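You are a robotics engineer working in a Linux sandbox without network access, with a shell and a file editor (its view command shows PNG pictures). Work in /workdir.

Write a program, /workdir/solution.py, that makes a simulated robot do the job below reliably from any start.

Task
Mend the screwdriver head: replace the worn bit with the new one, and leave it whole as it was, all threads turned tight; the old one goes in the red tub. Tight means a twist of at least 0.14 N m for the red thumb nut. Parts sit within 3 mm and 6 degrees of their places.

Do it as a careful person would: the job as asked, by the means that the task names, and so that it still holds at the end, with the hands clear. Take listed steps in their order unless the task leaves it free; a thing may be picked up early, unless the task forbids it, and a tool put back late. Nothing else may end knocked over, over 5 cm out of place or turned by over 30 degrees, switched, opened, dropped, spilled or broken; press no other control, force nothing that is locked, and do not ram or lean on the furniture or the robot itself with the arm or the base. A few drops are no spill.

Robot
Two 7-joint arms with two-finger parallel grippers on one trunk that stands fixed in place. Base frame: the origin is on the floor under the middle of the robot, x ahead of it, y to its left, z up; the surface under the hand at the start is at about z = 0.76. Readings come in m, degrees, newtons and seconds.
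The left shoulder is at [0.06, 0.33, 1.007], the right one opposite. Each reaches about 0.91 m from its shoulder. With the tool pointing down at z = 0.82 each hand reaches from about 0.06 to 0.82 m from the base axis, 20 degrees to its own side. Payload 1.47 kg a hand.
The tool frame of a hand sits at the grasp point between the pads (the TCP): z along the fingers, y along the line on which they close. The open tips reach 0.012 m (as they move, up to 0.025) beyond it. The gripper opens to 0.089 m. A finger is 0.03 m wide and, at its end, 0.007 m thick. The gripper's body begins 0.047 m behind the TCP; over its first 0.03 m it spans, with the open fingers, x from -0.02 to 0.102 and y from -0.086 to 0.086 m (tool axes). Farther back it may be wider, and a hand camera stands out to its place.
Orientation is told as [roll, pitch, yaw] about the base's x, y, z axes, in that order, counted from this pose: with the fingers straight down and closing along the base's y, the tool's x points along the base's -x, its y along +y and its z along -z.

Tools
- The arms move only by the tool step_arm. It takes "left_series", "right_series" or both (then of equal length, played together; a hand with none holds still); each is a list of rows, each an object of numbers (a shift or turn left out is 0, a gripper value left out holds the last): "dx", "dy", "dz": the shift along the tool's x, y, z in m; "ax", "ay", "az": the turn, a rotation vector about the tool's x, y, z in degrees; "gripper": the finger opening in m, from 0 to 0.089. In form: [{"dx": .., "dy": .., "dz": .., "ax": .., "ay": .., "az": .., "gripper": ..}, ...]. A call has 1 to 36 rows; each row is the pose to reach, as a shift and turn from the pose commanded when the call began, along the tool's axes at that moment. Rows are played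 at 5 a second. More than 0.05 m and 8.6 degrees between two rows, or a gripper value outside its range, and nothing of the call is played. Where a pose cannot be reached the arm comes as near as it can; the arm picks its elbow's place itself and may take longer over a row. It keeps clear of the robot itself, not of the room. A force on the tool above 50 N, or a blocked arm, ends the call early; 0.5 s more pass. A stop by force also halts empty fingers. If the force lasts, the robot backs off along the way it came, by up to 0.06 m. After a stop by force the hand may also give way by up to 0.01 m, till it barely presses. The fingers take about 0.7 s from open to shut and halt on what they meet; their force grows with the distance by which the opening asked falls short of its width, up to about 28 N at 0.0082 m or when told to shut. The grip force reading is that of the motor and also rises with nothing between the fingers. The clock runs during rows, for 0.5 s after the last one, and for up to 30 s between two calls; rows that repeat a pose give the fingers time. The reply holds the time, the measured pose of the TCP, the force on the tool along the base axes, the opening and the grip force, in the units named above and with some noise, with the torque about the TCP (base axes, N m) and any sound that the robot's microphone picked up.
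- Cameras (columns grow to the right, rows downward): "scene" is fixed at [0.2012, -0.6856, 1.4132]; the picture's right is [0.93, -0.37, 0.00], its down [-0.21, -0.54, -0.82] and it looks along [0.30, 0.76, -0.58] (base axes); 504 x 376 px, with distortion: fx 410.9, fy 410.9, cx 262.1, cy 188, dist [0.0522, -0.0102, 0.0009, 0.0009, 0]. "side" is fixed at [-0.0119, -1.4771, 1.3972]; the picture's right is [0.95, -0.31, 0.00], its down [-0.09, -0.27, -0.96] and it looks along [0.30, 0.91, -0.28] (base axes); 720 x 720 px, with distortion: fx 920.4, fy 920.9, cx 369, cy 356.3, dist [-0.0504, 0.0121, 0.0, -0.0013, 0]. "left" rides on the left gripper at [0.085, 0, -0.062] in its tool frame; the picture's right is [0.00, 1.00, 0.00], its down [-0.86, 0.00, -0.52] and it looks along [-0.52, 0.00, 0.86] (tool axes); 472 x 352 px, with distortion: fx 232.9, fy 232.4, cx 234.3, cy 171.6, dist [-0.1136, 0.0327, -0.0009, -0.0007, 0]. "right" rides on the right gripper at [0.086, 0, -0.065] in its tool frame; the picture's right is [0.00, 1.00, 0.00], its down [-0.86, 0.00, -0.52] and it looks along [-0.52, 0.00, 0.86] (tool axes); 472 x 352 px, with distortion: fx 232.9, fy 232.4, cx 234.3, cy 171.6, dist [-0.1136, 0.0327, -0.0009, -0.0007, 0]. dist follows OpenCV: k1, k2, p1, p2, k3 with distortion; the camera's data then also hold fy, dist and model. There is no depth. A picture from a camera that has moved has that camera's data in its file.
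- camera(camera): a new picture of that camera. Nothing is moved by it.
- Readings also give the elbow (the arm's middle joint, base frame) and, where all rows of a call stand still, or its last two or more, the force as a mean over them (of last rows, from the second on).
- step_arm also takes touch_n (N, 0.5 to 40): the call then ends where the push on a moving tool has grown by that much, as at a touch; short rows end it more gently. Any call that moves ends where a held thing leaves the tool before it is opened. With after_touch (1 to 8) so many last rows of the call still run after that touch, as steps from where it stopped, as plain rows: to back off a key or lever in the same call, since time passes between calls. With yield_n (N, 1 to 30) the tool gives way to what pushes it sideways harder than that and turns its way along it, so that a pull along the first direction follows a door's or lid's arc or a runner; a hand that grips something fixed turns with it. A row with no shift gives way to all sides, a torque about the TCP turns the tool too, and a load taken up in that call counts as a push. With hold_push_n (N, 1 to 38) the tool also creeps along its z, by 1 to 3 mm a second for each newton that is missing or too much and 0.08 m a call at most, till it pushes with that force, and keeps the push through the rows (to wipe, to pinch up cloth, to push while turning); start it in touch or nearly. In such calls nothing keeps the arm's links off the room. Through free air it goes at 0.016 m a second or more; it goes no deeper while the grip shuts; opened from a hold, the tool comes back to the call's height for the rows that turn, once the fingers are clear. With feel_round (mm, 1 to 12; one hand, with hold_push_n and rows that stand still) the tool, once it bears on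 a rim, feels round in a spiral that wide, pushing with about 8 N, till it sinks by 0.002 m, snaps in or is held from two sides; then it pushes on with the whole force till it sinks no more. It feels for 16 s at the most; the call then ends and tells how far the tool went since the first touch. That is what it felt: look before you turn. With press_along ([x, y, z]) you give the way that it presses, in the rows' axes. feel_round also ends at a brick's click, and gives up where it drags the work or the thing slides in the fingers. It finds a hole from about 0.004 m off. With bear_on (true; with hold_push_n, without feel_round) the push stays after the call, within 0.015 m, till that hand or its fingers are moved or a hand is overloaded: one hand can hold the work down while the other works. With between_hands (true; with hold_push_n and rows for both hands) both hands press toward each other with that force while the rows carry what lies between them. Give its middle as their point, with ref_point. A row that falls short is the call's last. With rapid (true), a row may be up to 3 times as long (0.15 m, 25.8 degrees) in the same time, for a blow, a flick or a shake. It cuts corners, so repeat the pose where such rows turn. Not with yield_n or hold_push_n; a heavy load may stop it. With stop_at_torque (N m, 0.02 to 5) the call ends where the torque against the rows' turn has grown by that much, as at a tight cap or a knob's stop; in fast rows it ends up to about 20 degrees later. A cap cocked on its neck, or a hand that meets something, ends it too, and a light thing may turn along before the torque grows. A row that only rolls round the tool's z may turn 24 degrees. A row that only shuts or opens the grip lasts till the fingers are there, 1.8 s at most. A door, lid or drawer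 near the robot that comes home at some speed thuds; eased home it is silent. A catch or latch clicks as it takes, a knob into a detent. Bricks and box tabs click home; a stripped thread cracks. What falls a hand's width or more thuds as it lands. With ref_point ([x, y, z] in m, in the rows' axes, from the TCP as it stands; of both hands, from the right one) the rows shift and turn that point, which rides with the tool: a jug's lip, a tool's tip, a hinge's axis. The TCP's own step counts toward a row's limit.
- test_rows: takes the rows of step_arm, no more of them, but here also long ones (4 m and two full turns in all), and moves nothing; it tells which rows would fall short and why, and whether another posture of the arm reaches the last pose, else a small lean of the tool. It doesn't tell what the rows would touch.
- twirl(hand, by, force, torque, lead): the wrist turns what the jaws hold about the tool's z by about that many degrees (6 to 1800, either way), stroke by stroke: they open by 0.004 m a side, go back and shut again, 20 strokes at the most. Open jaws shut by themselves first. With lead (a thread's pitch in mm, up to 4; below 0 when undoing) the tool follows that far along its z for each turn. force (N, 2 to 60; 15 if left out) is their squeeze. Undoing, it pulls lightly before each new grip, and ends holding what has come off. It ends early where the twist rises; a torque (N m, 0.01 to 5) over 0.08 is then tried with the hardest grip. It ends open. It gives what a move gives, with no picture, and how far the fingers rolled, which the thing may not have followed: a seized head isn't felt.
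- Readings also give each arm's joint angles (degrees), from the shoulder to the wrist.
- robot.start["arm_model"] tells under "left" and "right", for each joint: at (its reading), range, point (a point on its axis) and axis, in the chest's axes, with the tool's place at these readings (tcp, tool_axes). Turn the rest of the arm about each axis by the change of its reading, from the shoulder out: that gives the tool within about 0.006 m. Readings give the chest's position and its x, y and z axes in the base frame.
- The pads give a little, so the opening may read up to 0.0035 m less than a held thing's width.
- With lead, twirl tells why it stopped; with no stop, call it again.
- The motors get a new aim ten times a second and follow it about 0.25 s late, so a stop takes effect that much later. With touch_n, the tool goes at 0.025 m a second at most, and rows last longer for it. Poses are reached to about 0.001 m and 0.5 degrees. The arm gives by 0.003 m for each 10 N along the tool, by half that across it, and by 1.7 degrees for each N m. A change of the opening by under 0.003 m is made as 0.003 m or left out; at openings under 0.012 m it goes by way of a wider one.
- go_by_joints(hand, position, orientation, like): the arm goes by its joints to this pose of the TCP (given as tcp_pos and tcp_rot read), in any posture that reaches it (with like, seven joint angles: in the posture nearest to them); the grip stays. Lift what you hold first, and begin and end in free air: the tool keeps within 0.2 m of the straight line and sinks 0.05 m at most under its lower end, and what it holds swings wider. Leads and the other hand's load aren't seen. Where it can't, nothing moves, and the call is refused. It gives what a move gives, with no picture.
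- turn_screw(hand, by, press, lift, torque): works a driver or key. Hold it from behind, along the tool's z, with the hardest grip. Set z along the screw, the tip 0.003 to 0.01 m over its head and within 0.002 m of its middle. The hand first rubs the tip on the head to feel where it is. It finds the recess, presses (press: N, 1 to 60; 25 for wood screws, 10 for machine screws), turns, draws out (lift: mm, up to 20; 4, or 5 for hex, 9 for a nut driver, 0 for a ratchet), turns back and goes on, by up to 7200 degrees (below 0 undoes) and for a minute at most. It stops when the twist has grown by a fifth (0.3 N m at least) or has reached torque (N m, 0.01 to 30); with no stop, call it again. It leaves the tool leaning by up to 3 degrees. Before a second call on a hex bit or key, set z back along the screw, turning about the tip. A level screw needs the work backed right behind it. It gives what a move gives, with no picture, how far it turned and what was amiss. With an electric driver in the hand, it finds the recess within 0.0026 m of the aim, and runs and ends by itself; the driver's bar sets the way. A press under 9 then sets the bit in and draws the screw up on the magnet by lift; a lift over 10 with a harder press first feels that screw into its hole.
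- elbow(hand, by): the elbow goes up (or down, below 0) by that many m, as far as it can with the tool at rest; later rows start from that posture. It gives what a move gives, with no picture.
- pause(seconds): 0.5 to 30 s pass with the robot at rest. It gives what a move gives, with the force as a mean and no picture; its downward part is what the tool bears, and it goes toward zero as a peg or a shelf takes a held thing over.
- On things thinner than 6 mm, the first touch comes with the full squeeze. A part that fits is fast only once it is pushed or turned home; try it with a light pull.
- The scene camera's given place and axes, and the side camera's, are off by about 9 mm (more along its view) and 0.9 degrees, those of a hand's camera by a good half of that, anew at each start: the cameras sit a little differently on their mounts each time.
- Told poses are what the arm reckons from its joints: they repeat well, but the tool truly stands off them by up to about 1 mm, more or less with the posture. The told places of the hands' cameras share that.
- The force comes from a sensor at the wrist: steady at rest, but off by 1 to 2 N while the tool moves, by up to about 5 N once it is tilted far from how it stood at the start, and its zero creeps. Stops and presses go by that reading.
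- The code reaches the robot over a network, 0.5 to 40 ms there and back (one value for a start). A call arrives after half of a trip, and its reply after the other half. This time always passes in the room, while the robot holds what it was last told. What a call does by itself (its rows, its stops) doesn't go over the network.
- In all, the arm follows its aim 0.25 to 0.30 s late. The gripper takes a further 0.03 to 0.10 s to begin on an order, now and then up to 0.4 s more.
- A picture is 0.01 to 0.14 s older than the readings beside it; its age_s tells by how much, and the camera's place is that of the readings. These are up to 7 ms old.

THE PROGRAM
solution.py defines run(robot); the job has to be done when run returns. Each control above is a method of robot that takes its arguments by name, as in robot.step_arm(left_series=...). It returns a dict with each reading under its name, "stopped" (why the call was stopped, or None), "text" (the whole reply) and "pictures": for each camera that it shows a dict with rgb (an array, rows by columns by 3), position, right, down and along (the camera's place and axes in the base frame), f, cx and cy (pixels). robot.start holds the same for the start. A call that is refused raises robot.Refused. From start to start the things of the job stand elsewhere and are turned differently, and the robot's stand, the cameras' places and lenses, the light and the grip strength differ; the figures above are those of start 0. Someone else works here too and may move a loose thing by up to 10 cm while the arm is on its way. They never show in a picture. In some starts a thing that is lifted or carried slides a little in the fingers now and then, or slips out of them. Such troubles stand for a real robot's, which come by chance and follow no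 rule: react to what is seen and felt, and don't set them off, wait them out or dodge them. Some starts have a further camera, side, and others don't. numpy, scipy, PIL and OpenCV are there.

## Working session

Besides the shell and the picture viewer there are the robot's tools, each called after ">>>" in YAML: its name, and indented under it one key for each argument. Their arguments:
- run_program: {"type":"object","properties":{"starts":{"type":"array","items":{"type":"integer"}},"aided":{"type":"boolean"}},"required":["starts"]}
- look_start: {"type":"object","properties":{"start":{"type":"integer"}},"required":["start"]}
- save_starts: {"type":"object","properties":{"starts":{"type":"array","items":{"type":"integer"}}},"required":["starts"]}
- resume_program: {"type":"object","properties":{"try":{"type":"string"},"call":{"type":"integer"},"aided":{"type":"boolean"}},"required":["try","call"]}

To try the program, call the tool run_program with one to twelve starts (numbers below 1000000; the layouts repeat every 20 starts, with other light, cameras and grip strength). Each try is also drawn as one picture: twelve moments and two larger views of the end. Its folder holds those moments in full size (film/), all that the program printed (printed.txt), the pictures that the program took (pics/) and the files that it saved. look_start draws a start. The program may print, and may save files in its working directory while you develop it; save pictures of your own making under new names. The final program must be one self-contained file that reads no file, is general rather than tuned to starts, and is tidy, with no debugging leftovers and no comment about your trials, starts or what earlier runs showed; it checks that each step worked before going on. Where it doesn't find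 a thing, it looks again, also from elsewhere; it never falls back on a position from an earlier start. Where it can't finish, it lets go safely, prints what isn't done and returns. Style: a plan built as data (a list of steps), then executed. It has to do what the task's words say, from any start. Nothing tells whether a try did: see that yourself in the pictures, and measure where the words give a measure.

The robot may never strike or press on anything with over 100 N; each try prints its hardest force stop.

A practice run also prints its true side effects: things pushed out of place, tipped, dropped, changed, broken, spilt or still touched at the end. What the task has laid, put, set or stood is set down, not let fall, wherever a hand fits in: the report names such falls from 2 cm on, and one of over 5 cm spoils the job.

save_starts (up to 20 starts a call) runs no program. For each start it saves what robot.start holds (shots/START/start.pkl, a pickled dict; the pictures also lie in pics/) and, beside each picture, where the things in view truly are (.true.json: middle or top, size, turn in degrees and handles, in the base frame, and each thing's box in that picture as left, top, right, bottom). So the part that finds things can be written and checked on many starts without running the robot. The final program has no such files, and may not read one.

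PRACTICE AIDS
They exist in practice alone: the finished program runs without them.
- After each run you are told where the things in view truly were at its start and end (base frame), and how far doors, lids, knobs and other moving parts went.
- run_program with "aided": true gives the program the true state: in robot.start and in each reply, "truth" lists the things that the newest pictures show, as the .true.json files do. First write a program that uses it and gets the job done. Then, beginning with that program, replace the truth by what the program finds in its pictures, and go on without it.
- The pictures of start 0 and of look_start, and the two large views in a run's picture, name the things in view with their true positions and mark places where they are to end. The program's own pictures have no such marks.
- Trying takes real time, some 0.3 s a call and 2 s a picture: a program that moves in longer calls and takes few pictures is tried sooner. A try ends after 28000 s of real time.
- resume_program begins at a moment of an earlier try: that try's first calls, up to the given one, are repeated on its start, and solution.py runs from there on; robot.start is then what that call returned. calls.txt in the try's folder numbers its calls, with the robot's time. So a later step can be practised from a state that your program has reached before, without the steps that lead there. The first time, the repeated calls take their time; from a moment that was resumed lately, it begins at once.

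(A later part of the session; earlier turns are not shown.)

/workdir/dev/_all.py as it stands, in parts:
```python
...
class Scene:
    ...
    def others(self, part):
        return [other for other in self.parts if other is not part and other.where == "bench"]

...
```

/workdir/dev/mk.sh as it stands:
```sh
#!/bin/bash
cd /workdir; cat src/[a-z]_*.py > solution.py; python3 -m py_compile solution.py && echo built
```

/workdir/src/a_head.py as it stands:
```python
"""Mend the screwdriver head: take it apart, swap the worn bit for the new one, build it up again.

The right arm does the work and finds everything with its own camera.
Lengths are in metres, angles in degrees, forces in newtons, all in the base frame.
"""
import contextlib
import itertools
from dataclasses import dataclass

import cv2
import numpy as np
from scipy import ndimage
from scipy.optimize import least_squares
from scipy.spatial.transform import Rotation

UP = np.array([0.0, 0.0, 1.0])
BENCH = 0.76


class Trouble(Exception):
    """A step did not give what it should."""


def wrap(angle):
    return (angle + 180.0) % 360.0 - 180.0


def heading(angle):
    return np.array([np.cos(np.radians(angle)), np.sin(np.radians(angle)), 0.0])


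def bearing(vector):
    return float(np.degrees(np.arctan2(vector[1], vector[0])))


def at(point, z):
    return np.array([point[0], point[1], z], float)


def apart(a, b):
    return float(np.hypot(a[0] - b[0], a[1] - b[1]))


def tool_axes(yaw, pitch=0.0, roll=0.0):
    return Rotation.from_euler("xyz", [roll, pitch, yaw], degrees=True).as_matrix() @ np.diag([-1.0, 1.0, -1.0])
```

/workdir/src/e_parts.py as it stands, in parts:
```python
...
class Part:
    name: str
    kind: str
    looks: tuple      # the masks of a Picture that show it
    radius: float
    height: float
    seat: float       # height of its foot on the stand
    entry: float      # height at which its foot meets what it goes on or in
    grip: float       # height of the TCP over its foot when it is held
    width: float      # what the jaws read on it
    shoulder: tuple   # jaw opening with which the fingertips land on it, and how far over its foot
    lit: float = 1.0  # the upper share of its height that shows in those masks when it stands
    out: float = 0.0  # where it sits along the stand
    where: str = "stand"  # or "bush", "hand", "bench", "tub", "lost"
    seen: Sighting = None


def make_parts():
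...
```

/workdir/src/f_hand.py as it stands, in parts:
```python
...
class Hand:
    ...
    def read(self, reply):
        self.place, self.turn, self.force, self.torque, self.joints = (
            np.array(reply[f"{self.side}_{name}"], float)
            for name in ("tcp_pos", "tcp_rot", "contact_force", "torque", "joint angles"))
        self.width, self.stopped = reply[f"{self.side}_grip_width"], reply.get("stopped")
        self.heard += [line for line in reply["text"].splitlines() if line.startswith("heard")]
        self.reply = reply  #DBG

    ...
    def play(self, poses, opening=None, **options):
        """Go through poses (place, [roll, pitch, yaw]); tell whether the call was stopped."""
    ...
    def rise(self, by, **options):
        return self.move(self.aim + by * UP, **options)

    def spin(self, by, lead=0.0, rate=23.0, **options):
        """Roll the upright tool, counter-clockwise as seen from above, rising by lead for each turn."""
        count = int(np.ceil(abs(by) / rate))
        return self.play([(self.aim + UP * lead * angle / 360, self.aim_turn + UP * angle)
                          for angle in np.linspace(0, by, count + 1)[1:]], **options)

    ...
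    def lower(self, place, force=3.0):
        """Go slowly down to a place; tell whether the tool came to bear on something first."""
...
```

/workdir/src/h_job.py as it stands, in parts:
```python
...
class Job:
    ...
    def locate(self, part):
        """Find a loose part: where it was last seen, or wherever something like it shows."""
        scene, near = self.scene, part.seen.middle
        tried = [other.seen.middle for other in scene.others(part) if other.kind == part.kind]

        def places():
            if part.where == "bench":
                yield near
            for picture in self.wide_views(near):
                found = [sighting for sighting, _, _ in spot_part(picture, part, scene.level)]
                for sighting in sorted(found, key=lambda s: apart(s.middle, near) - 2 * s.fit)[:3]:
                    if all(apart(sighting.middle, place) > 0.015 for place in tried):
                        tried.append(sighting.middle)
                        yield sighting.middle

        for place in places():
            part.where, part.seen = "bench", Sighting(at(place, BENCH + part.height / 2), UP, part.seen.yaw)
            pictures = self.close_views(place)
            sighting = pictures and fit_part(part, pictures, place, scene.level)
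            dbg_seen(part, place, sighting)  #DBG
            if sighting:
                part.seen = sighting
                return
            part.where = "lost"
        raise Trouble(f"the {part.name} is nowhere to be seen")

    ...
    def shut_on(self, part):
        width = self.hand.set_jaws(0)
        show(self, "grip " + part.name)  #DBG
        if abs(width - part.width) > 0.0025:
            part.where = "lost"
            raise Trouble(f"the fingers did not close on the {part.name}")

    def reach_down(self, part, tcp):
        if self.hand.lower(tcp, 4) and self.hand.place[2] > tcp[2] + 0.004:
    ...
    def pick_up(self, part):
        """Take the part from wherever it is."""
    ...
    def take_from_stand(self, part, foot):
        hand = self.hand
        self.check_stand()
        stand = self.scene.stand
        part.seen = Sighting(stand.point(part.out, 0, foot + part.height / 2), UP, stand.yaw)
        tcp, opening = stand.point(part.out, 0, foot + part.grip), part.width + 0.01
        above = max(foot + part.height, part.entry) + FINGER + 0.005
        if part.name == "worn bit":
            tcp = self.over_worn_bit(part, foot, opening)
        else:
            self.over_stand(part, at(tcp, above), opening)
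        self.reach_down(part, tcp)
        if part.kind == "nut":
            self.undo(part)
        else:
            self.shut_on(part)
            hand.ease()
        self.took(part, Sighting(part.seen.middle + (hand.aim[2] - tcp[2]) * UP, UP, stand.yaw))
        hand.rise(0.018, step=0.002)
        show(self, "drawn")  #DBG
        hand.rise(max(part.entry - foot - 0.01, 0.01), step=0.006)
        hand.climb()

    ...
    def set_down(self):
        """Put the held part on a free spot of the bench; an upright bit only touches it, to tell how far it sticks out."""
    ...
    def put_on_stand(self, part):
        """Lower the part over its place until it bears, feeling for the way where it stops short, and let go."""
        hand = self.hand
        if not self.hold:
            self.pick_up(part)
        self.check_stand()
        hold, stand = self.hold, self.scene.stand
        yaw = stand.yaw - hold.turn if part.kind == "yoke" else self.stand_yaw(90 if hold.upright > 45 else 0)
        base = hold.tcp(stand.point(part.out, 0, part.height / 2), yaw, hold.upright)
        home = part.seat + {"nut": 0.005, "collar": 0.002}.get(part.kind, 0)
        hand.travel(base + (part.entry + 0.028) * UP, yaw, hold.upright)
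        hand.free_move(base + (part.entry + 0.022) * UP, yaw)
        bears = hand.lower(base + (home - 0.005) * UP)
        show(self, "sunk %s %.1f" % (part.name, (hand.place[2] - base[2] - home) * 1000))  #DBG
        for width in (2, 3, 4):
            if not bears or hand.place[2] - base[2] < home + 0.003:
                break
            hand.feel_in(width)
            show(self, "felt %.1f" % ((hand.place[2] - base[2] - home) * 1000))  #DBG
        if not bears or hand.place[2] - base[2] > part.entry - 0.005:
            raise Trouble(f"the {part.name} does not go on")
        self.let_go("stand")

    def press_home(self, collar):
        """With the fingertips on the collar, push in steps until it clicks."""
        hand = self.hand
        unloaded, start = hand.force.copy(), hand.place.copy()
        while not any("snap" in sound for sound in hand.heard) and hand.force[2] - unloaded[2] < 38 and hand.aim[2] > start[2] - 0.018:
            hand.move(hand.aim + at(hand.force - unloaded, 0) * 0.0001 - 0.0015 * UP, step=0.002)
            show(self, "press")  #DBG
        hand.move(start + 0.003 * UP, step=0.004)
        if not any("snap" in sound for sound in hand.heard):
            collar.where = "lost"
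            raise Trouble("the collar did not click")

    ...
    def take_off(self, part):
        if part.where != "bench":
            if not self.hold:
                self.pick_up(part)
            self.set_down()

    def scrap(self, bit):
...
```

```bash
cd /workdir; cut -c1-230 runs/014_start3/log.txt | grep -v "  pic" | sed -n 1,200p
```

```text
== survey t0 [-63.4 -48.3  28.2 111.5  22.4 111.6 145. ]
stand [ 0.4372 -0.1948] 278.0942 mount [ 0.0005  0.0057 -0.0006 -0.0109 -0.0041  0.0035]
tub (array([0.4654, 0.0521]), 103.80025482177734) plate [ 0.4283 -0.4857]
== take_off first nut t36 [ -7.7 -17.2  24.  129.5   7.6  66.6 126.4]
  shift 0.0004
  grip first nut t50 [0.4428, -0.2344, 0.9116] [0.0, 0.1, 38.8] e [-0.0, -0.0, -0.4] F [-0.1, 0.4, 0.6] Tz 0.0 w 0.0221
  pull t55 [0.4427, -0.2344, 0.9123] [-0.1, -0.1, -11.1] e [-0.1, -0.0, -3.6] F [3.5, 1.5, -6.2] Tz 0.02 w 0.0221
  grip first nut t62 [0.4429, -0.2346, 0.9129] [0.2, -0.1, 38.8] e [0.1, -0.2, 0.0] F [-0.9, 0.5, 0.2] Tz -0.01 w 0.0216
  pull t66 [0.4427, -0.2348, 0.9134] [0.1, 0.1, -11.0] e [-0.1, -0.4, -3.3] F [3.2, 0.5, -6.1] Tz 0.01 w 0.0216
  grip first nut t73 [0.4425, -0.2347, 0.9141] [0.1, -0.1, 38.9] e [-0.3, -0.3, 0.4] F [0.1, 0.0, 0.4] Tz -0.02 w 0.0213
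  pull t77 [0.4426, -0.2345, 0.9147] [0.0, 0.0, -11.2] e [-0.2, -0.1, -2.9] F [3.2, 0.5, -6.1] Tz -0.01 w 0.0213
  grip first nut t84 [0.4431, -0.2344, 0.9145] [0.0, 0.0, 38.9] e [0.3, -0.0, -0.1] F [0.5, -0.1, 0.2] Tz -0.02 w 0.0221
  pull t88 [0.4431, -0.2346, 0.9152] [0.0, 0.0, -10.9] e [0.3, -0.2, -3.2] F [3.1, 0.6, -5.9] Tz 0.02 w 0.0221
  grip first nut t94 [0.4429, -0.2344, 0.9152] [0.0, 0.0, 39.0] e [0.1, -0.0, -0.2] F [0.3, -0.6, 0.1] Tz 0.03 w 0.0213
  pull t99 [0.4428, -0.2345, 0.9161] [-0.1, 0.0, -10.9] e [-0.0, -0.1, -3.2] F [2.7, 0.3, -6.3] Tz 0.03 w 0.0213
  grip first nut t105 [0.443, -0.2343, 0.9162] [0.2, -0.1, 39.0] e [0.2, 0.1, -0.1] F [-0.8, 1.2, 0.7] Tz -0.02 w 0.0221
  pull t110 [0.4431, -0.2346, 0.9169] [0.1, 0.0, -11.0] e [0.3, -0.2, -3.3] F [3.3, 1.0, -6.4] Tz 0.02 w 0.0221
  grip first nut t118 [0.4431, -0.2343, 0.9172] [0.0, -0.1, 39.1] e [0.3, 0.1, 0.0] F [-0.7, 1.5, 0.0] Tz 0.0 w 0.0216
  pull t122 [0.4431, -0.2346, 0.9208] [0.0, -0.2, -11.0] e [0.3, -0.2, -0.2] F [0.0, 0.2, -0.1] Tz 0.0 w 0.0216
  hold [ 0.3676  0.     20.7711] 0.0
  drawn t124 [0.4433, -0.2342, 0.9393] [0.0, -0.2, -11.0] e [0.5, 0.2, 0.3] F [0.1, 0.0, -0.1] Tz -0.01 w 0.0216
  down first nut 0.9 t134 [0.348, -0.0615, 0.7877] [0.1, -0.2, 12.9] e [-0.4, -0.6, -0.0] F [-0.2, -0.3, 0.8] Tz 0.0 w 0.0216 stopped in row 2: TOUCH
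== take_off second nut t138 [  34.4  -15.8    7.8  129.3    2.3   66.1 -152. ]
  shift 0.0005
  grip second nut t149 [0.4314, -0.1552, 0.9116] [0.1, 0.3, 49.9] e [-0.2, -0.0, -0.4] F [-0.2, -0.1, 0.1] Tz 0.08 w 0.0221
  pull t153 [0.4313, -0.155, 0.9123] [-0.4, 0.0, -0.1] e [-0.3, 0.2, -3.6] F [2.9, 1.5, -6.0] Tz 0.02 w 0.0221
  grip second nut t160 [0.4313, -0.1552, 0.9125] [0.0, -0.1, 50.1] e [-0.3, -0.0, -0.4] F [-1.4, -0.1, 1.1] Tz 0.02 w 0.0213
  pull t164 [0.4314, -0.1551, 0.9135] [-0.3, -0.1, 0.2] e [-0.2, 0.1, -3.2] F [2.4, 1.7, -5.9] Tz -0.01 w 0.0213
  grip second nut t170 [0.4317, -0.1552, 0.9136] [0.1, 0.0, 50.2] e [0.1, -0.0, -0.1] F [0.1, 0.4, 0.2] Tz -0.02 w 0.0221
  pull t175 [0.4315, -0.1552, 0.9143] [0.1, 0.0, 0.1] e [-0.1, -0.0, -3.3] F [3.0, 1.3, -6.1] Tz 0.01 w 0.0221
  grip second nut t181 [0.4312, -0.1553, 0.9146] [-0.2, -0.1, 50.3] e [-0.4, -0.1, 0.0] F [0.2, -0.2, 0.2] Tz 0.01 w 0.0216
  pull t185 [0.4312, -0.1552, 0.915] [0.2, -0.2, 0.1] e [-0.4, -0.0, -3.4] F [2.8, 1.1, -5.8] Tz 0.02 w 0.0213
  grip second nut t192 [0.4313, -0.1554, 0.9153] [0.0, 0.0, 50.1] e [-0.3, -0.2, -0.1] F [0.6, -0.4, 0.0] Tz -0.01 w 0.0216
  pull t196 [0.431, -0.1553, 0.9161] [0.1, 0.1, 0.1] e [-0.6, -0.1, -3.2] F [2.9, 1.1, -6.0] Tz 0.03 w 0.0216
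  grip second nut t202 [0.4312, -0.1553, 0.9162] [-0.1, -0.1, 50.3] e [-0.4, -0.1, -0.1] F [0.3, 0.3, 0.1] Tz -0.01 w 0.0216
  pull t207 [0.4314, -0.1551, 0.917] [-0.2, 0.0, 0.3] e [-0.2, 0.1, -3.2] F [3.1, 1.6, -5.8] Tz 0.02 w 0.0216
  grip second nut t214 [0.4316, -0.1552, 0.9172] [0.3, 0.0, 50.0] e [0.0, -0.0, 0.0] F [0.2, 0.0, -0.1] Tz -0.02 w 0.0213
  pull t218 [0.4313, -0.1552, 0.9216] [0.0, -0.1, 0.3] e [-0.3, -0.0, 0.6] F [0.3, -0.1, -0.1] Tz 0.0 w 0.0213
  hold [-0.2369  0.     21.5727] 0.0
  drawn t220 [0.4313, -0.1552, 0.9393] [0.0, -0.1, 0.3] e [-0.3, -0.0, 0.3] F [0.1, -0.3, -0.2] Tz 0.0 w 0.0213
  down second nut -2.0 t230 [0.4226, -0.3551, 0.7856] [0.0, 0.1, -33.9] e [-0.2, -0.2, 0.0] F [0.2, -0.1, 0.2] Tz 0.01 w 0.0207 stopped in row 2: TOUCH
== take_off yoke t234 [   9.4  -22.   -11.8  134.5   -4.7   67.2 -145.9]
  shift 0.0002
  grip yoke t245 [0.4372, -0.195, 0.9131] [-0.1, -0.1, -172.0] e [-0.0, -0.2, 0.1] F [0.3, 0.0, 0.3] Tz 0.0 w 0.016
  hold [ 0.063  -0.     16.1002] 0.0
  drawn t248 [0.4373, -0.195, 0.9313] [-0.1, -0.1, -172.0] e [0.1, 0.0, 0.3] F [0.5, -0.1, -0.9] Tz 0.0 w 0.016
  down yoke -0.3 t260 [0.3243, 0.1519, 0.7998] [0.1, 0.2, -178.8] e [0.4, -0.1, -0.0] F [0.1, -0.6, 0.2] Tz 0.0 w 0.016 stopped in row 2: TOUCH
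== take_off barrel t264 [ 23.4  19.5  45.   94.3 -14.6  72.2  69.9]
  shift 0.0006
  grip barrel t279 [0.4369, -0.1948, 0.8652] [0.2, -0.2, -82.2] e [-0.3, -0.0, 0.2] F [0.2, 0.0, 0.3] Tz -0.01 w 0.0249
  hold [ 0.0218  0.     17.201 ] 0.0
  drawn t283 [0.437, -0.1946, 0.8833] [0.2, -0.2, -82.2] e [0.1, 0.2, 0.3] F [0.3, -0.2, -0.7] Tz 0.0 w 0.0249
  down barrel 0.1 t294 [0.6059, -0.2409, 0.8023] [0.1, 0.2, -96.0] e [-0.1, 0.1, -0.0] F [0.0, 0.1, 0.3] Tz 0.0 w 0.0249 stopped in row 2: TOUCH
== take_off spring t298 [ 33.8  16.7 -28.6  94.2   8.5  71.1 -80.5]
  shift 0.0006
  grip spring t306 [0.4376, -0.1948, 0.8782] [-0.1, 0.1, -81.8] e [0.4, -0.0, -0.3] F [0.3, -0.1, 0.1] Tz 0.01 w 0.0132
  hold [ 0.0286 -0.     17.7007] 0.0
  drawn t310 [0.4375, -0.1948, 0.8964] [-0.1, 0.1, -81.8] e [-0.1, 0.0, -0.1] F [0.3, 0.1, 0.1] Tz 0.0 w 0.0132
  down spring -0.1 t320 [0.3454, -0.3249, 0.7871] [0.1, -0.1, -104.1] e [0.4, 0.1, 0.0] F [0.0, -0.3, 0.6] Tz 0.01 w 0.0132 stopped in row 2: TOUCH
== take_off collar t324 [ 28.3 -42.1 -21.6 146.2 -15.   74.1 -59.8]
  shift 0.0003
  grip collar t334 [0.437, -0.1949, 0.857] [-0.2, -0.1, -81.9] e [-0.2, -0.1, 0.5] F [-0.9, -0.4, 0.1] Tz 0.0 w 0.0179
  hold [ 0.1029  0.     16.9994] 0.0
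  drawn t337 [0.4369, -0.1946, 0.8747] [-0.1, -0.1, -81.9] e [-0.1, 0.3, 0.2] F [0.2, -0.2, -0.5] Tz 0.01 w 0.0179 heard: pop
  down collar 2.5 t348 [0.5555, -0.0852, 0.7905] [0.1, 0.2, -78.7] e [0.4, -0.2, 0.1] F [0.3, 0.1, -0.3] Tz 0.01 w 0.0179 stopped in row 2: TOUCH
== scrap worn bit t352 [ 42.5  16.1 -18.7  93.7   5.3  71.3 -78.5]
  shift 0.0005
  grip worn bit t363 [0.4447, -0.192, 0.8846] [0.1, -25.2, -164.9] e [0.1, 0.8, 0.3] F [0.0, -0.4, 0.2] Tz 0.0 w 0.0039
  hold [ 3.6309  0.     26.5852] -25.07
  drawn t366 [0.4446, -0.1918, 0.9026] [0.1, -25.2, -164.9] e [-0.1, 0.2, 0.3] F [0.0, -0.2, 0.0] Tz 0.0 w 0.0039
  in tub -0.6 t379 [0.4706, 0.0333, 0.8005] [0.0, 36.8, -75.0] e [0.3, -0.4, 0.0] F [0.4, -0.5, -0.3] Tz 0.01 w 0.0039 stopped in row 2: TOUCH
== fit new bit t383 [ 36.3   3.8 -13.7 112.3  35.9  63.5 -97. ]
  seen new bit at [ 0.428  -0.4855] -> (array([ 0.428 , -0.4855,  0.8   ]), array([0., 0., 1.]), 0.0, 0.0) true [0.428, -0.485, 0.8] -122.0 0
  grip new bit t403 [0.428, -0.4856, 0.8157] [-0.1, -0.1, -149.7] e [0.0, -0.1, -0.3] F [0.4, -0.2, -0.1] Tz 0.01 w 0.0039
  grip new bit t407 [0.4277, -0.4855, 0.8156] [-0.1, -0.1, -60.1] e [-0.3, 0.0, -0.4] F [0.1, -0.3, 0.0] Tz 0.01 w 0.0039
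  hold [-0.209  0.    15.6  ] 0.0
  shift 0.0007
  sunk new bit 13.4 t420 [0.4377, -0.1947, 0.888] [0.1, -0.1, -81.9] e [0.5, -0.1, 0.1] F [0.2, 0.0, 0.0] Tz 0.01 w 0.0039 stopped in row 2: TOUCH
  felt -0.2 t424 [0.437, -0.1945, 0.8744] [-0.3, -0.3, -82.0] e [0.0, 0.0, 0.0] F [0.2, -0.1, -0.1] Tz 0.01 w 0.0039 the right tool went since the first touch: [-0.0008, 0.0001, -0.0134] stopped in row 5: it sank and bears again, 
  felt top -0.4 t432 [0.4375, -0.1953, 0.9176] [0.1, -0.3, -81.9] e [0.4, -0.5, 0.0] F [0.4, -0.2, 0.6] Tz 0.01 w 0.0 stopped in row 2: TOUCH
== fit collar t432 [  8.6  -9.8  10.9 135.9   2.   53.7 -79.9]
  seen collar at [ 0.5555 -0.085 ] -> (array([ 0.5556, -0.0852,  0.771 ]), array([0., 0., 1.]), 0.0, 0.93) true [0.555, -0.085, 0.771] -79.0 0
  grip collar t447 [0.5553, -0.085, 0.787] [0.0, -0.2, 0.1] e [-0.3, 0.2, -0.5] F [0.5, -0.4, 0.3] Tz 0.01 w 0.0185
  hold [-0.2452 -0.     16.001 ] 0.0
  shift 0.0012
  shift 0.0005
  sunk collar -0.7 t469 [0.437, -0.1947, 0.8573] [0.2, 0.1, -81.8] e [-0.2, -0.1, 0.1] F [-0.1, -0.3, 0.1] Tz 0.01 w 0.0179 stopped in row 2: TOUCH
  felt top 1.8 t479 [0.4376, -0.1942, 0.8778] [0.2, 0.1, -81.8] e [0.4, 0.6, -0.0] F [0.4, 0.0, 0.2] Tz 0.01 w 0.0073 stopped in row 2: TOUCH
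  press t479 [0.4377, -0.1942, 0.8777] [0.2, 0.1, -81.8] e [0.5, 0.6, 1.4] F [0.0, -0.3, 2.5] Tz 0.01 w 0.0073
  press t480 [0.4378, -0.1944, 0.8776] [0.3, 0.2, -81.8] e [0.6, 0.4, 2.8] F [-0.2, 0.4, 6.2] Tz 0.01 w 0.0073
  press t481 [0.438, -0.194, 0.8776] [0.3, 0.1, -81.8] e [0.9, 0.8, 4.3] F [-0.6, -1.1, 7.9] Tz 0.01 w 0.0073
  press t482 [0.4385, -0.1937, 0.8774] [0.0, 0.1, -81.8] e [1.5, 1.2, 5.6] F [-0.9, -1.2, 10.9] Tz 0.01 w 0.0073
  press t482 [0.4385, -0.1939, 0.8774] [0.1, 0.1, -81.8] e [1.6, 1.1, 7.1] F [-1.9, -0.5, 13.2] Tz 0.01 w 0.0073
  press t483 [0.4387, -0.1939, 0.8773] [0.1, 0.1, -81.8] e [2.1, 1.2, 8.5] F [-3.5, -1.1, 17.1] Tz 0.01 w 0.0073
  press t484 [0.4388, -0.1939, 0.8773] [0.0, 0.1, -81.8] e [2.6, 1.3, 10.0] F [-4.6, -1.2, 19.4] Tz 0.01 w 0.0073
  press t485 [0.4387, -0.1938, 0.8772] [0.2, 0.1, -81.8] e [3.0, 1.5, 11.4] F [-4.2, -1.5, 22.6] Tz 0.01 w 0.0073
  press t485 [0.4382, -0.1942, 0.8762] [0.2, 0.1, -81.8] e [2.9, 1.2, 11.9] F [-5.1, -2.3, 23.7] Tz 0.02 w 0.0076 heard: snap
  felt top 0.4 t496 [0.4378, -0.1945, 0.8764] [-0.3, 0.1, -81.8] e [0.6, 0.3, -0.0] F [0.0, -0.2, 0.3] Tz 0.01 w 0.0073 stopped in row 2: TOUCH
== fit spring t496 [  3.9  -5.6  15.7 138.9   2.3  46.7 -80.3]
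  seen spring at [ 0.3454 -0.3249] -> (array([ 0.3458, -0.3253,  0.7695]), array([0., 0., 1.]), 0.0, 0.9) true [0.345, -0.325, 0.769] -104.0 0
  grip spring t512 [0.3459, -0.3251, 0.7875] [-0.1, 0.1, -29.9] e [0.1, 0.2, 0.0] F [0.1, -0.1, -0.2] Tz 0.01 w 0.0137
  hold [-0.0386 -0.     18.0003] 0.0
  shift 0.0008
  sunk spring 0.1 t527 [0.4378, -0.1946, 0.8786] [0.1, -0.1, -82.0] e [0.6, 0.2, -0.0] F [0.3, -0.4, 0.0] Tz 0.03 w 0.0132 stopped in row 2: TOUCH
  felt top 0.2 t536 [0.4376, -0.1946, 0.8952] [0.2, -0.1, -82.1] e [0.4, 0.2, 0.0] F [0.1, -0.2, 0.2] Tz 0.01 w 0.0073 stopped in row 2: TOUCH
== fit barrel t536 [  2.6  -8.   17.  137.9   2.8  49.6 -80.4]
  seen barrel at [ 0.6059 -0.2408] -> (array([ 0.6061, -0.2413,  0.785 ]), array([0., 0., 1.]), 0.0, 0.89) true [0.605, -0.241, 0.785] -96.0 0
  grip barrel t552 [0.6061, -0.2415, 0.8022] [0.1, 0.0, -30.0] e [-0.0, -0.2, 0.2] F [0.0, 0.1, 0.1] Tz 0.02 w 0.0252
  hold [ 0.0398  0.     17.2002] 0.0
  shift 0.0002
  sunk barrel -0.0 t569 [0.4375, -0.1953, 0.8652] [0.1, 0.1, -81.7] e [0.3, -0.5, 0.0] F [-0.2, -0.3, 0.1] Tz 0.01 w 0.0252 stopped in row 2: TOUCH
  felt top 0.5 t579 [0.438, -0.1948, 0.8985] [0.1, -0.3, -82.2] e [0.8, 0.0, 0.0] F [-0.1, -0.1, 0.3] Tz 0.01 w 0.0165 stopped in row 2: TOUCH
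== fit yoke t579 [ -3.4  -8.5  22.8 137.5   3.9  50.3 -81.1]
  seen yoke at [0.3244 0.1519] -> (array([0.3244, 0.1516, 0.784 ]), array([0., 0., 1.]), -88.8, 1.0) true [0.315, 0.152, 0.784] -89.0 0
  grip yoke t599 [0.3243, 0.152, 0.8001] [0.0, 0.1, 1.3] e [-0.1, 0.4, 0.1] F [0.2, 0.0, 0.0] Tz 0.01 w 0.016
  hold [-0.1019 -0.     16.0998] 0.0
  shift 0.0006
  sunk yoke 0.2 t616 [0.4372, -0.1949, 0.9133] [0.0, 0.1, 8.0] e [0.1, -0.1, -0.0] F [0.0, -0.2, 0.0] Tz 0.02 w 0.016 stopped in row 2: TOUCH
  felt top 0.4 t625 [0.437, -0.195, 0.9104] [0.0, 0.1, -171.6] e [-0.2, -0.2, -0.1] F [0.1, -0.3, 0.3] Tz 0.01 w 0.0283 stopped in row 2: TOUCH
== screw_on second nut t625 [-42.4 -18.3  59.5 136.1  19.3  54.9  -4. ]
  seen second nut at [ 0.4228 -0.3552] -> (array([ 0.4232, -0.3542,  0.766 ]), array([0., 0., 1.]), 0.0, 0.84) true [0.422, -0.355, 0.766] -107.0 0
  grip second nut t645 [0.423, -0.3539, 0.7869] [0.1, 0.1, 119.8] e [-0.2, 0.3, -0.1] F [0.3, 0.0, 0.0] Tz 0.01 w 0.0216
  grip second nut t649 [0.423, -0.3541, 0.7869] [0.2, 0.1, -149.8] e [-0.2, 0.1, -0.1] F [0.1, -0.2, -0.1] Tz 0.01 w 0.0216
  hold [ 0.0616  0.     20.9007] 0.0
  shift 0.0005
  sunk second nut -0.0 t662 [0.431, -0.1551, 0.9169] [0.0, 0.0, -81.7] e [-0.6, 0.2, -0.0] F [-0.3, -0.4, 0.3] Tz 0.03 w 0.0213 stopped in row 2: TOUCH
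  grip second nut t670 [0.4319, -0.1553, 0.9132] [0.0, -0.1, 0.2] e [0.3, -0.1, 0.2] F [-0.2, -2.1, 0.3] Tz -0.02 w 0.0213
  turned t680 [0.4317, -0.1548, 0.9125] [0.1, 0.0, 49.9] e [0.1, 0.4, 0.4] F [-0.6, 0.1, -0.1] Tz -0.01 w 0.0207
  grip second nut t686 [0.4316, -0.1553, 0.9128] [0.0, 0.0, 0.3] e [-0.0, -0.2, -0.0] F [-0.8, -1.1, 0.7] Tz 0.02 w 0.0216
  turned t694 [0.4315, -0.1551, 0.9121] [0.2, -0.1, 50.0] e [-0.1, -0.0, 0.1] F [-0.1, -0.2, 0.0] Tz 0.0 w 0.0216
  grip second nut t700 [0.4318, -0.1553, 0.913] [-0.1, -0.1, 0.5] e [0.3, -0.1, -0.0] F [-0.2, 0.2, 0.1] Tz 0.02 w 0.0216
  turned t708 [0.4316, -0.1548, 0.912] [0.1, 0.1, 50.4] e [0.1, 0.4, -0.2] F [-1.0, 0.5, 0.0] Tz -0.02 w 0.0216
  grip second nut t714 [0.4319, -0.1553, 0.9126] [-0.1, 0.1, 0.5] e [0.2, -0.2, -0.5] F [-1.3, -0.8, -0.1] Tz 0.02 w 0.0216
  turned t722 [0.4318, -0.1548, 0.9116] [0.0, 0.3, 50.2] e [0.1, 0.3, -0.6] F [-0.9, 0.4, 0.2] Tz 0.02 w 0.0213
  grip second nut t728 [0.4316, -0.1552, 0.9128] [0.2, 0.1, 0.2] e [-0.1, -0.1, -0.3] F [0.2, 0.1, 0.0] Tz 0.01 w 0.0221
  turned t737 [0.4314, -0.155, 0.9117] [0.0, -0.2, 50.0] e [-0.3, 0.1, -0.5] F [-0.3, 0.0, 0.1] Tz -0.02 w 0.0221
  grip second nut t743 [0.4314, -0.1553, 0.9127] [0.3, -0.2, 0.5] e [-0.0, -0.1, -0.2] F [0.1, -1.2, 0.0] Tz -0.02 w 0.0213
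  turned t752 [0.4313, -0.1552, 0.9119] [0.1, -0.2, 50.3] e [-0.1, -0.0, -0.1] F [-1.2, 0.1, 0.3] Tz 0.02 w 0.0213
  grip second nut t759 [0.432, -0.1551, 0.9127] [-0.2, -0.2, 0.5] e [0.5, 0.0, -0.4] F [0.5, 0.8, -0.2] Tz -0.03 w 0.0216
  turned t767 [0.4318, -0.1545, 0.9117] [0.1, 0.1, 60.6] e [0.3, 0.6, -0.5] F [-1.3, 0.7, 0.0] Tz -0.1 w 0.0216 stopped in row 35: the torque grew by the amount asked; the commanded pose is now the measured one
  twists [0.11 0.18 0.22 0.27]
  felt top 0.5 t780 [0.4321, -0.1554, 0.9225] [-0.2, -0.1, -81.7] e [0.5, -0.2, -0.0] F [0.1, 0.1, 0.1] Tz 0.0 w 0.0092 stopped in row 2: TOUCH
== screw_on first nut t780 [ 19.1  -8.    5.9 133.3   1.   54.9 -73.9]
  seen first nut at [ 0.3477 -0.0615] -> (array([ 0.3476, -0.0616,  0.766 ]), array([0., 0., 1.]), 0.0, 0.85) true [0.347, -0.062, 0.766] -50.0 0
  grip first nut t797 [0.3473, -0.0614, 0.7864] [-0.1, 0.1, -74.8] e [-0.3, 0.2, -0.6] F [0.0, -0.3, 0.2] Tz -0.01 w 0.0216
  grip first nut t800 [0.348, -0.0618, 0.7866] [0.0, 0.0, 15.2] e [0.4, -0.2, -0.4] F [0.1, -0.1, 0.1] Tz -0.01 w 0.0216
  hold [ 0.5706  0.     20.6   ] 0.0
  shift 0.0004
  sunk first nut -0.2 t813 [0.4427, -0.2354, 0.9164] [-0.2, -0.3, -82.0] e [-0.2, -0.4, 0.1] F [-0.2, -0.1, 0.4] Tz 0.0 w 0.0207 stopped in row 2: TOUCH
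  grip first nut t821 [0.4433, -0.2347, 0.9132] [-0.2, 0.0, -10.8] e [0.5, -0.3, 0.2] F [-0.4, -1.4, 0.3] Tz -0.01 w 0.0207
  turned t829 [0.4431, -0.2341, 0.9125] [0.3, -0.1, 39.0] e [0.3, 0.3, 0.4] F [1.4, 2.2, 0.0] Tz 0.01 w 0.0207
  grip first nut t835 [0.4431, -0.2347, 0.913] [0.0, 0.1, -11.1] e [0.3, -0.2, 0.2] F [-0.1, 0.4, 0.0] Tz 0.01 w 0.0216
  turned t843 [0.4431, -0.2342, 0.9125] [0.2, 0.0, 39.2] e [0.3, 0.3, 0.5] F [-0.3, 0.1, 0.0] Tz -0.02 w 0.0216
  grip first nut t849 [0.4427, -0.2344, 0.9129] [-0.1, 0.0, -10.8] e [-0.3, -0.1, -0.2] F [-0.3, 0.0, 0.0] Tz 0.0 w 0.0216
  turned t858 [0.4425, -0.2344, 0.9123] [0.1, 0.0, 38.9] e [-0.5, -0.1, 0.1] F [-0.1, 0.1, -0.1] Tz 0.0 w 0.0216
  grip first nut t864 [0.4433, -0.2345, 0.9133] [-0.1, -0.2, -10.7] e [0.5, -0.1, 0.2] F [-0.7, -2.6, 0.5] Tz 0.0 w 0.0216
  turned t872 [0.4433, -0.2343, 0.9126] [0.1, -0.1, 39.1] e [0.5, 0.1, 0.3] F [-0.1, 0.0, 0.0] Tz 0.01 w 0.0213
  grip first nut t879 [0.4427, -0.2347, 0.9126] [0.0, -0.1, -10.7] e [-0.2, -0.4, -0.5] F [0.1, -0.9, 0.2] Tz -0.03 w 0.0221
  turned t887 [0.4428, -0.2346, 0.9115] [0.2, -0.1, 39.1] e [-0.1, -0.3, -0.7] F [0.0, 0.1, 0.2] Tz -0.04 w 0.0221
  grip first nut t894 [0.4435, -0.2346, 0.9125] [-0.3, -0.2, -10.7] e [0.6, -0.2, -0.3] F [-0.8, -0.9, 0.3] Tz -0.03 w 0.0213
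  turned t902 [0.4432, -0.2342, 0.9118] [0.1, 0.1, 38.8] e [0.3, 0.2, -0.2] F [0.7, 0.5, 0.2] Tz -0.03 w 0.0207
  grip first nut t909 [0.4427, -0.2345, 0.9133] [-0.1, -0.1, -11.0] e [-0.3, -0.2, 0.3] F [-0.5, -1.3, 0.3] Tz -0.01 w 0.0221
  turned t918 [0.4428, -0.2344, 0.9124] [0.1, 0.1, 53.9] e [-0.2, -0.1, 0.2] F [0.1, 0.2, 0.1] Tz 0.06 w 0.0221 stopped in row 34: the torque grew by the amount asked; the commanded pose is now the measured one
  twists [0.06 0.06 0.17 0.15 0.16 0.19 0.11]
  grip first nut t929 [0.4425, -0.2346, 0.9127] [0.0, 0.0, -10.9] e [-0.5, -0.2, -0.5] F [-0.5, 0.2, 0.4] Tz -0.03 w 0.0221
  turned t930 [0.4425, -0.2346, 0.9127] [0.0, 0.0, -11.5] e [-0.5, -0.2, -0.5] F [-0.1, 0.7, 0.0] Tz -0.1 w 0.0216 stopped in row 2: the torque grew by the amount asked; the commanded pose is now the measured one
  twists [0.11 0.15 0.21 0.22]
  felt top 0.4 t942 [0.4427, -0.2341, 0.9224] [0.0, 0.0, -81.8] e [-0.1, 0.3, 0.0] F [-0.3, 0.1, 0.4] Tz -0.01 w 0.0101 stopped in row 2: TOUCH
== withdraw t942 [ -5.5 -11.9  18.9 136.6   4.7  54.7 -87.9]
```

```bash
cd /workdir; tail -45 runs/018_start5/solution.py; grep -n "yoke" runs/014_start*/log.txt | grep -E "sunk" | cut -c1-250; grep -A3 "sunk yoke" runs/014_start4/log.txt runs/014_start0/log.txt| cut -c1-330
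```

```text
import cv2, numpy as np
def run(robot):
    def rep(tag,r,look=False):
        t=robot.camera(camera='right')['truth'] if look else []
        print(tag, r['right_tcp_pos'][2], r['right_contact_force'], [l for l in r['text'].split('\n') if 'heard' in l], [(x['name'][-6:],x['centre']) for x in t if any(n in x['name'] for n in ('collar','spring','service'))])
    r=robot.step_arm(right_series=[{'gripper':0.0}]*2)
    for trial in range(7):
        r=robot.step_arm(right_series=[{'dz':-0.0015}]); rep('lock?',r)
        A=np.arange(1,33)*np.pi/4
        rows=[{'dx':0.003*np.sin(a),'dy':0.003*np.cos(a)*min(1,a/1.5),'dz':-0.0045*a/A[-1]} for a in A]+[{'dz':-0.0045}]
        r=robot.step_arm(right_series=rows); rep('  helix',r)
        r=robot.step_arm(right_series=[{'dz':-0.002*i} for i in range(1,7)]); rep('  up',r,True)
        dx,dy=np.random.RandomState(trial).uniform(-0.001,0.001,2)
        r=robot.step_arm(right_series=[{'dz':0.003*i,'dx':dx*(i==7),'dy':dy*(i==7)} for i in range(1,8)])
        r=robot.step_arm(right_series=[{'dz':-0.003,'dx':-dx,'dy':-dy}])
runs/014_start0/log.txt:297:  sunk yoke 9.0 t972 [0.5656, -0.0231, 0.922] [0.1, 0.0, 23.3] e [-0.0, -0.0, 0.1] F [0.0, -0.8, -1.2] Tz 0.0 w 0.016 stopped in row 3: TOUCH
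runs/014_start3/log.txt:159:  sunk yoke 0.2 t616 [0.4372, -0.1949, 0.9133] [0.0, 0.1, 8.0] e [0.1, -0.1, -0.0] F [0.0, -0.2, 0.0] Tz 0.02 w 0.016 stopped in row 2: TOUCH
runs/014_start4/log.txt:159:  sunk yoke 0.0 t634 [0.5388, -0.1711, 0.9128] [0.1, 0.0, -47.3] e [-0.0, 0.4, 0.0] F [0.0, -0.7, 0.2] Tz 0.04 w 0.016 stopped in row 2: TOUCH
runs/014_start4/log.txt:  sunk yoke 0.0 t634 [0.5388, -0.1711, 0.9128] [0.1, 0.0, -47.3] e [-0.0, 0.4, 0.0] F [0.0, -0.7, 0.2] Tz 0.04 w 0.016 stopped in row 2: TOUCH
runs/014_start4/log.txt-  felt top 0.2 t644 [0.5391, -0.1711, 0.9102] [0.0, 0.0, 132.1] e [-0.0, 0.7, 0.0] F [0.4, -0.9, 0.5] Tz 0.03 w 0.0283 stopped in row 2: TOUCH
runs/014_start4/log.txt-== screw_on second nut t644 [  9.6  10.1   9.2 114.4  -1.9  55.6  67.6]
runs/014_start4/log.txt-  pic p044_close
--
runs/014_start0/log.txt:  sunk yoke 9.0 t972 [0.5656, -0.0231, 0.922] [0.1, 0.0, 23.3] e [-0.0, -0.0, 0.1] F [0.0, -0.8, -1.2] Tz 0.0 w 0.016 stopped in row 3: TOUCH
runs/014_start0/log.txt-  felt -2.4 t989 [0.5642, -0.0229, 0.9106] [0.0, -1.1, 22.4] e [0.0, 0.0, 0.0] F [-0.9, -4.3, 5.1] Tz 0.05 w 0.016 the right tool went since the first touch: [-0.0019, 0.0001, -0.0022]
runs/014_start0/log.txt-  felt top -0.2 t1000 [0.5653, -0.0224, 0.9098] [-0.1, -0.1, -156.5] e [-0.4, 0.6, -0.0] F [-0.6, -1.2, 0.4] Tz 0.01 w 0.0283 stopped in row 2: TOUCH
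runs/014_start0/log.txt-== screw_on second nut t1000 [ 14.7  27.7  20.5  91.1 -10.4  63.3  14.4]
```

```bash
cd /workdir; python3 - <<'E'
import re
def sub(f,a,b):
    s=open(f).read(); assert s.count(a)==1,(f,a,s.count(a)); open(f,'w').write(s.replace(a,b))
sub('src/f_hand.py','''    def spin(self, by,''','''    def rock_up(self):
        """Rise a little in small circles, which works a part loose from the one under it."""
        self.rise(0.0015)
        rounds = [0.003 * min(1, k / 2) * heading(45 * k) + 0.0045 * k / 32 * UP for k in range(1, 33)]
        self.play([(self.aim + shift, self.aim_turn) for shift in rounds + [0.0045 * UP]])

    def spin(self, by,''')
sub('src/h_job.py','''        hand.rise(0.018, step=0.002)
''','''        if part.kind == "spring":
            hand.rock_up()
        hand.rise(0.018, step=0.002)
''')
sub('src/h_job.py','''< 38 and hand.aim[2] > start[2] - 0.018:''','''< 42 and hand.aim[2] > start[2] - 0.04:''')
sub('src/h_job.py','''        bears = hand.lower(base + (home - 0.005) * UP)
''','''        bears = hand.lower(base + (home - 0.005) * UP, 8 if part.kind == "yoke" else 3)
''')
sub('src/h_job.py','''        tried = [other.seen.middle for other in scene.others(part) if other.kind == part.kind]
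''','''        tried = [other.seen.middle for other in scene.others(part)] + part.not_at
''')
sub('src/h_job.py','''        if abs(width - part.width) > 0.0025:
            part.where = "lost"
''','''        if abs(width - part.width) > 0.0025:
            if part.where == "bench" and width > 0.002:
                part.not_at.append(part.seen.middle)
            part.where = "lost"
''')
sub('src/e_parts.py','''    seen: Sighting = None
''','''    seen: Sighting = None
    not_at: list = field(default_factory=list)  # where something else was taken for it
''')
sub('src/a_head.py','import dataclass','import dataclass, field')
sub('src/h_job.py','''        if part.where != "bench":
            if not self.hold:
                self.pick_up(part)
            self.set_down()
''','''        if part.where in ("stand", "lost"):
            self.pick_up(part)
        if self.hold:
            self.set_down()
''')
E
dev/mk.sh
```

```text
built
```

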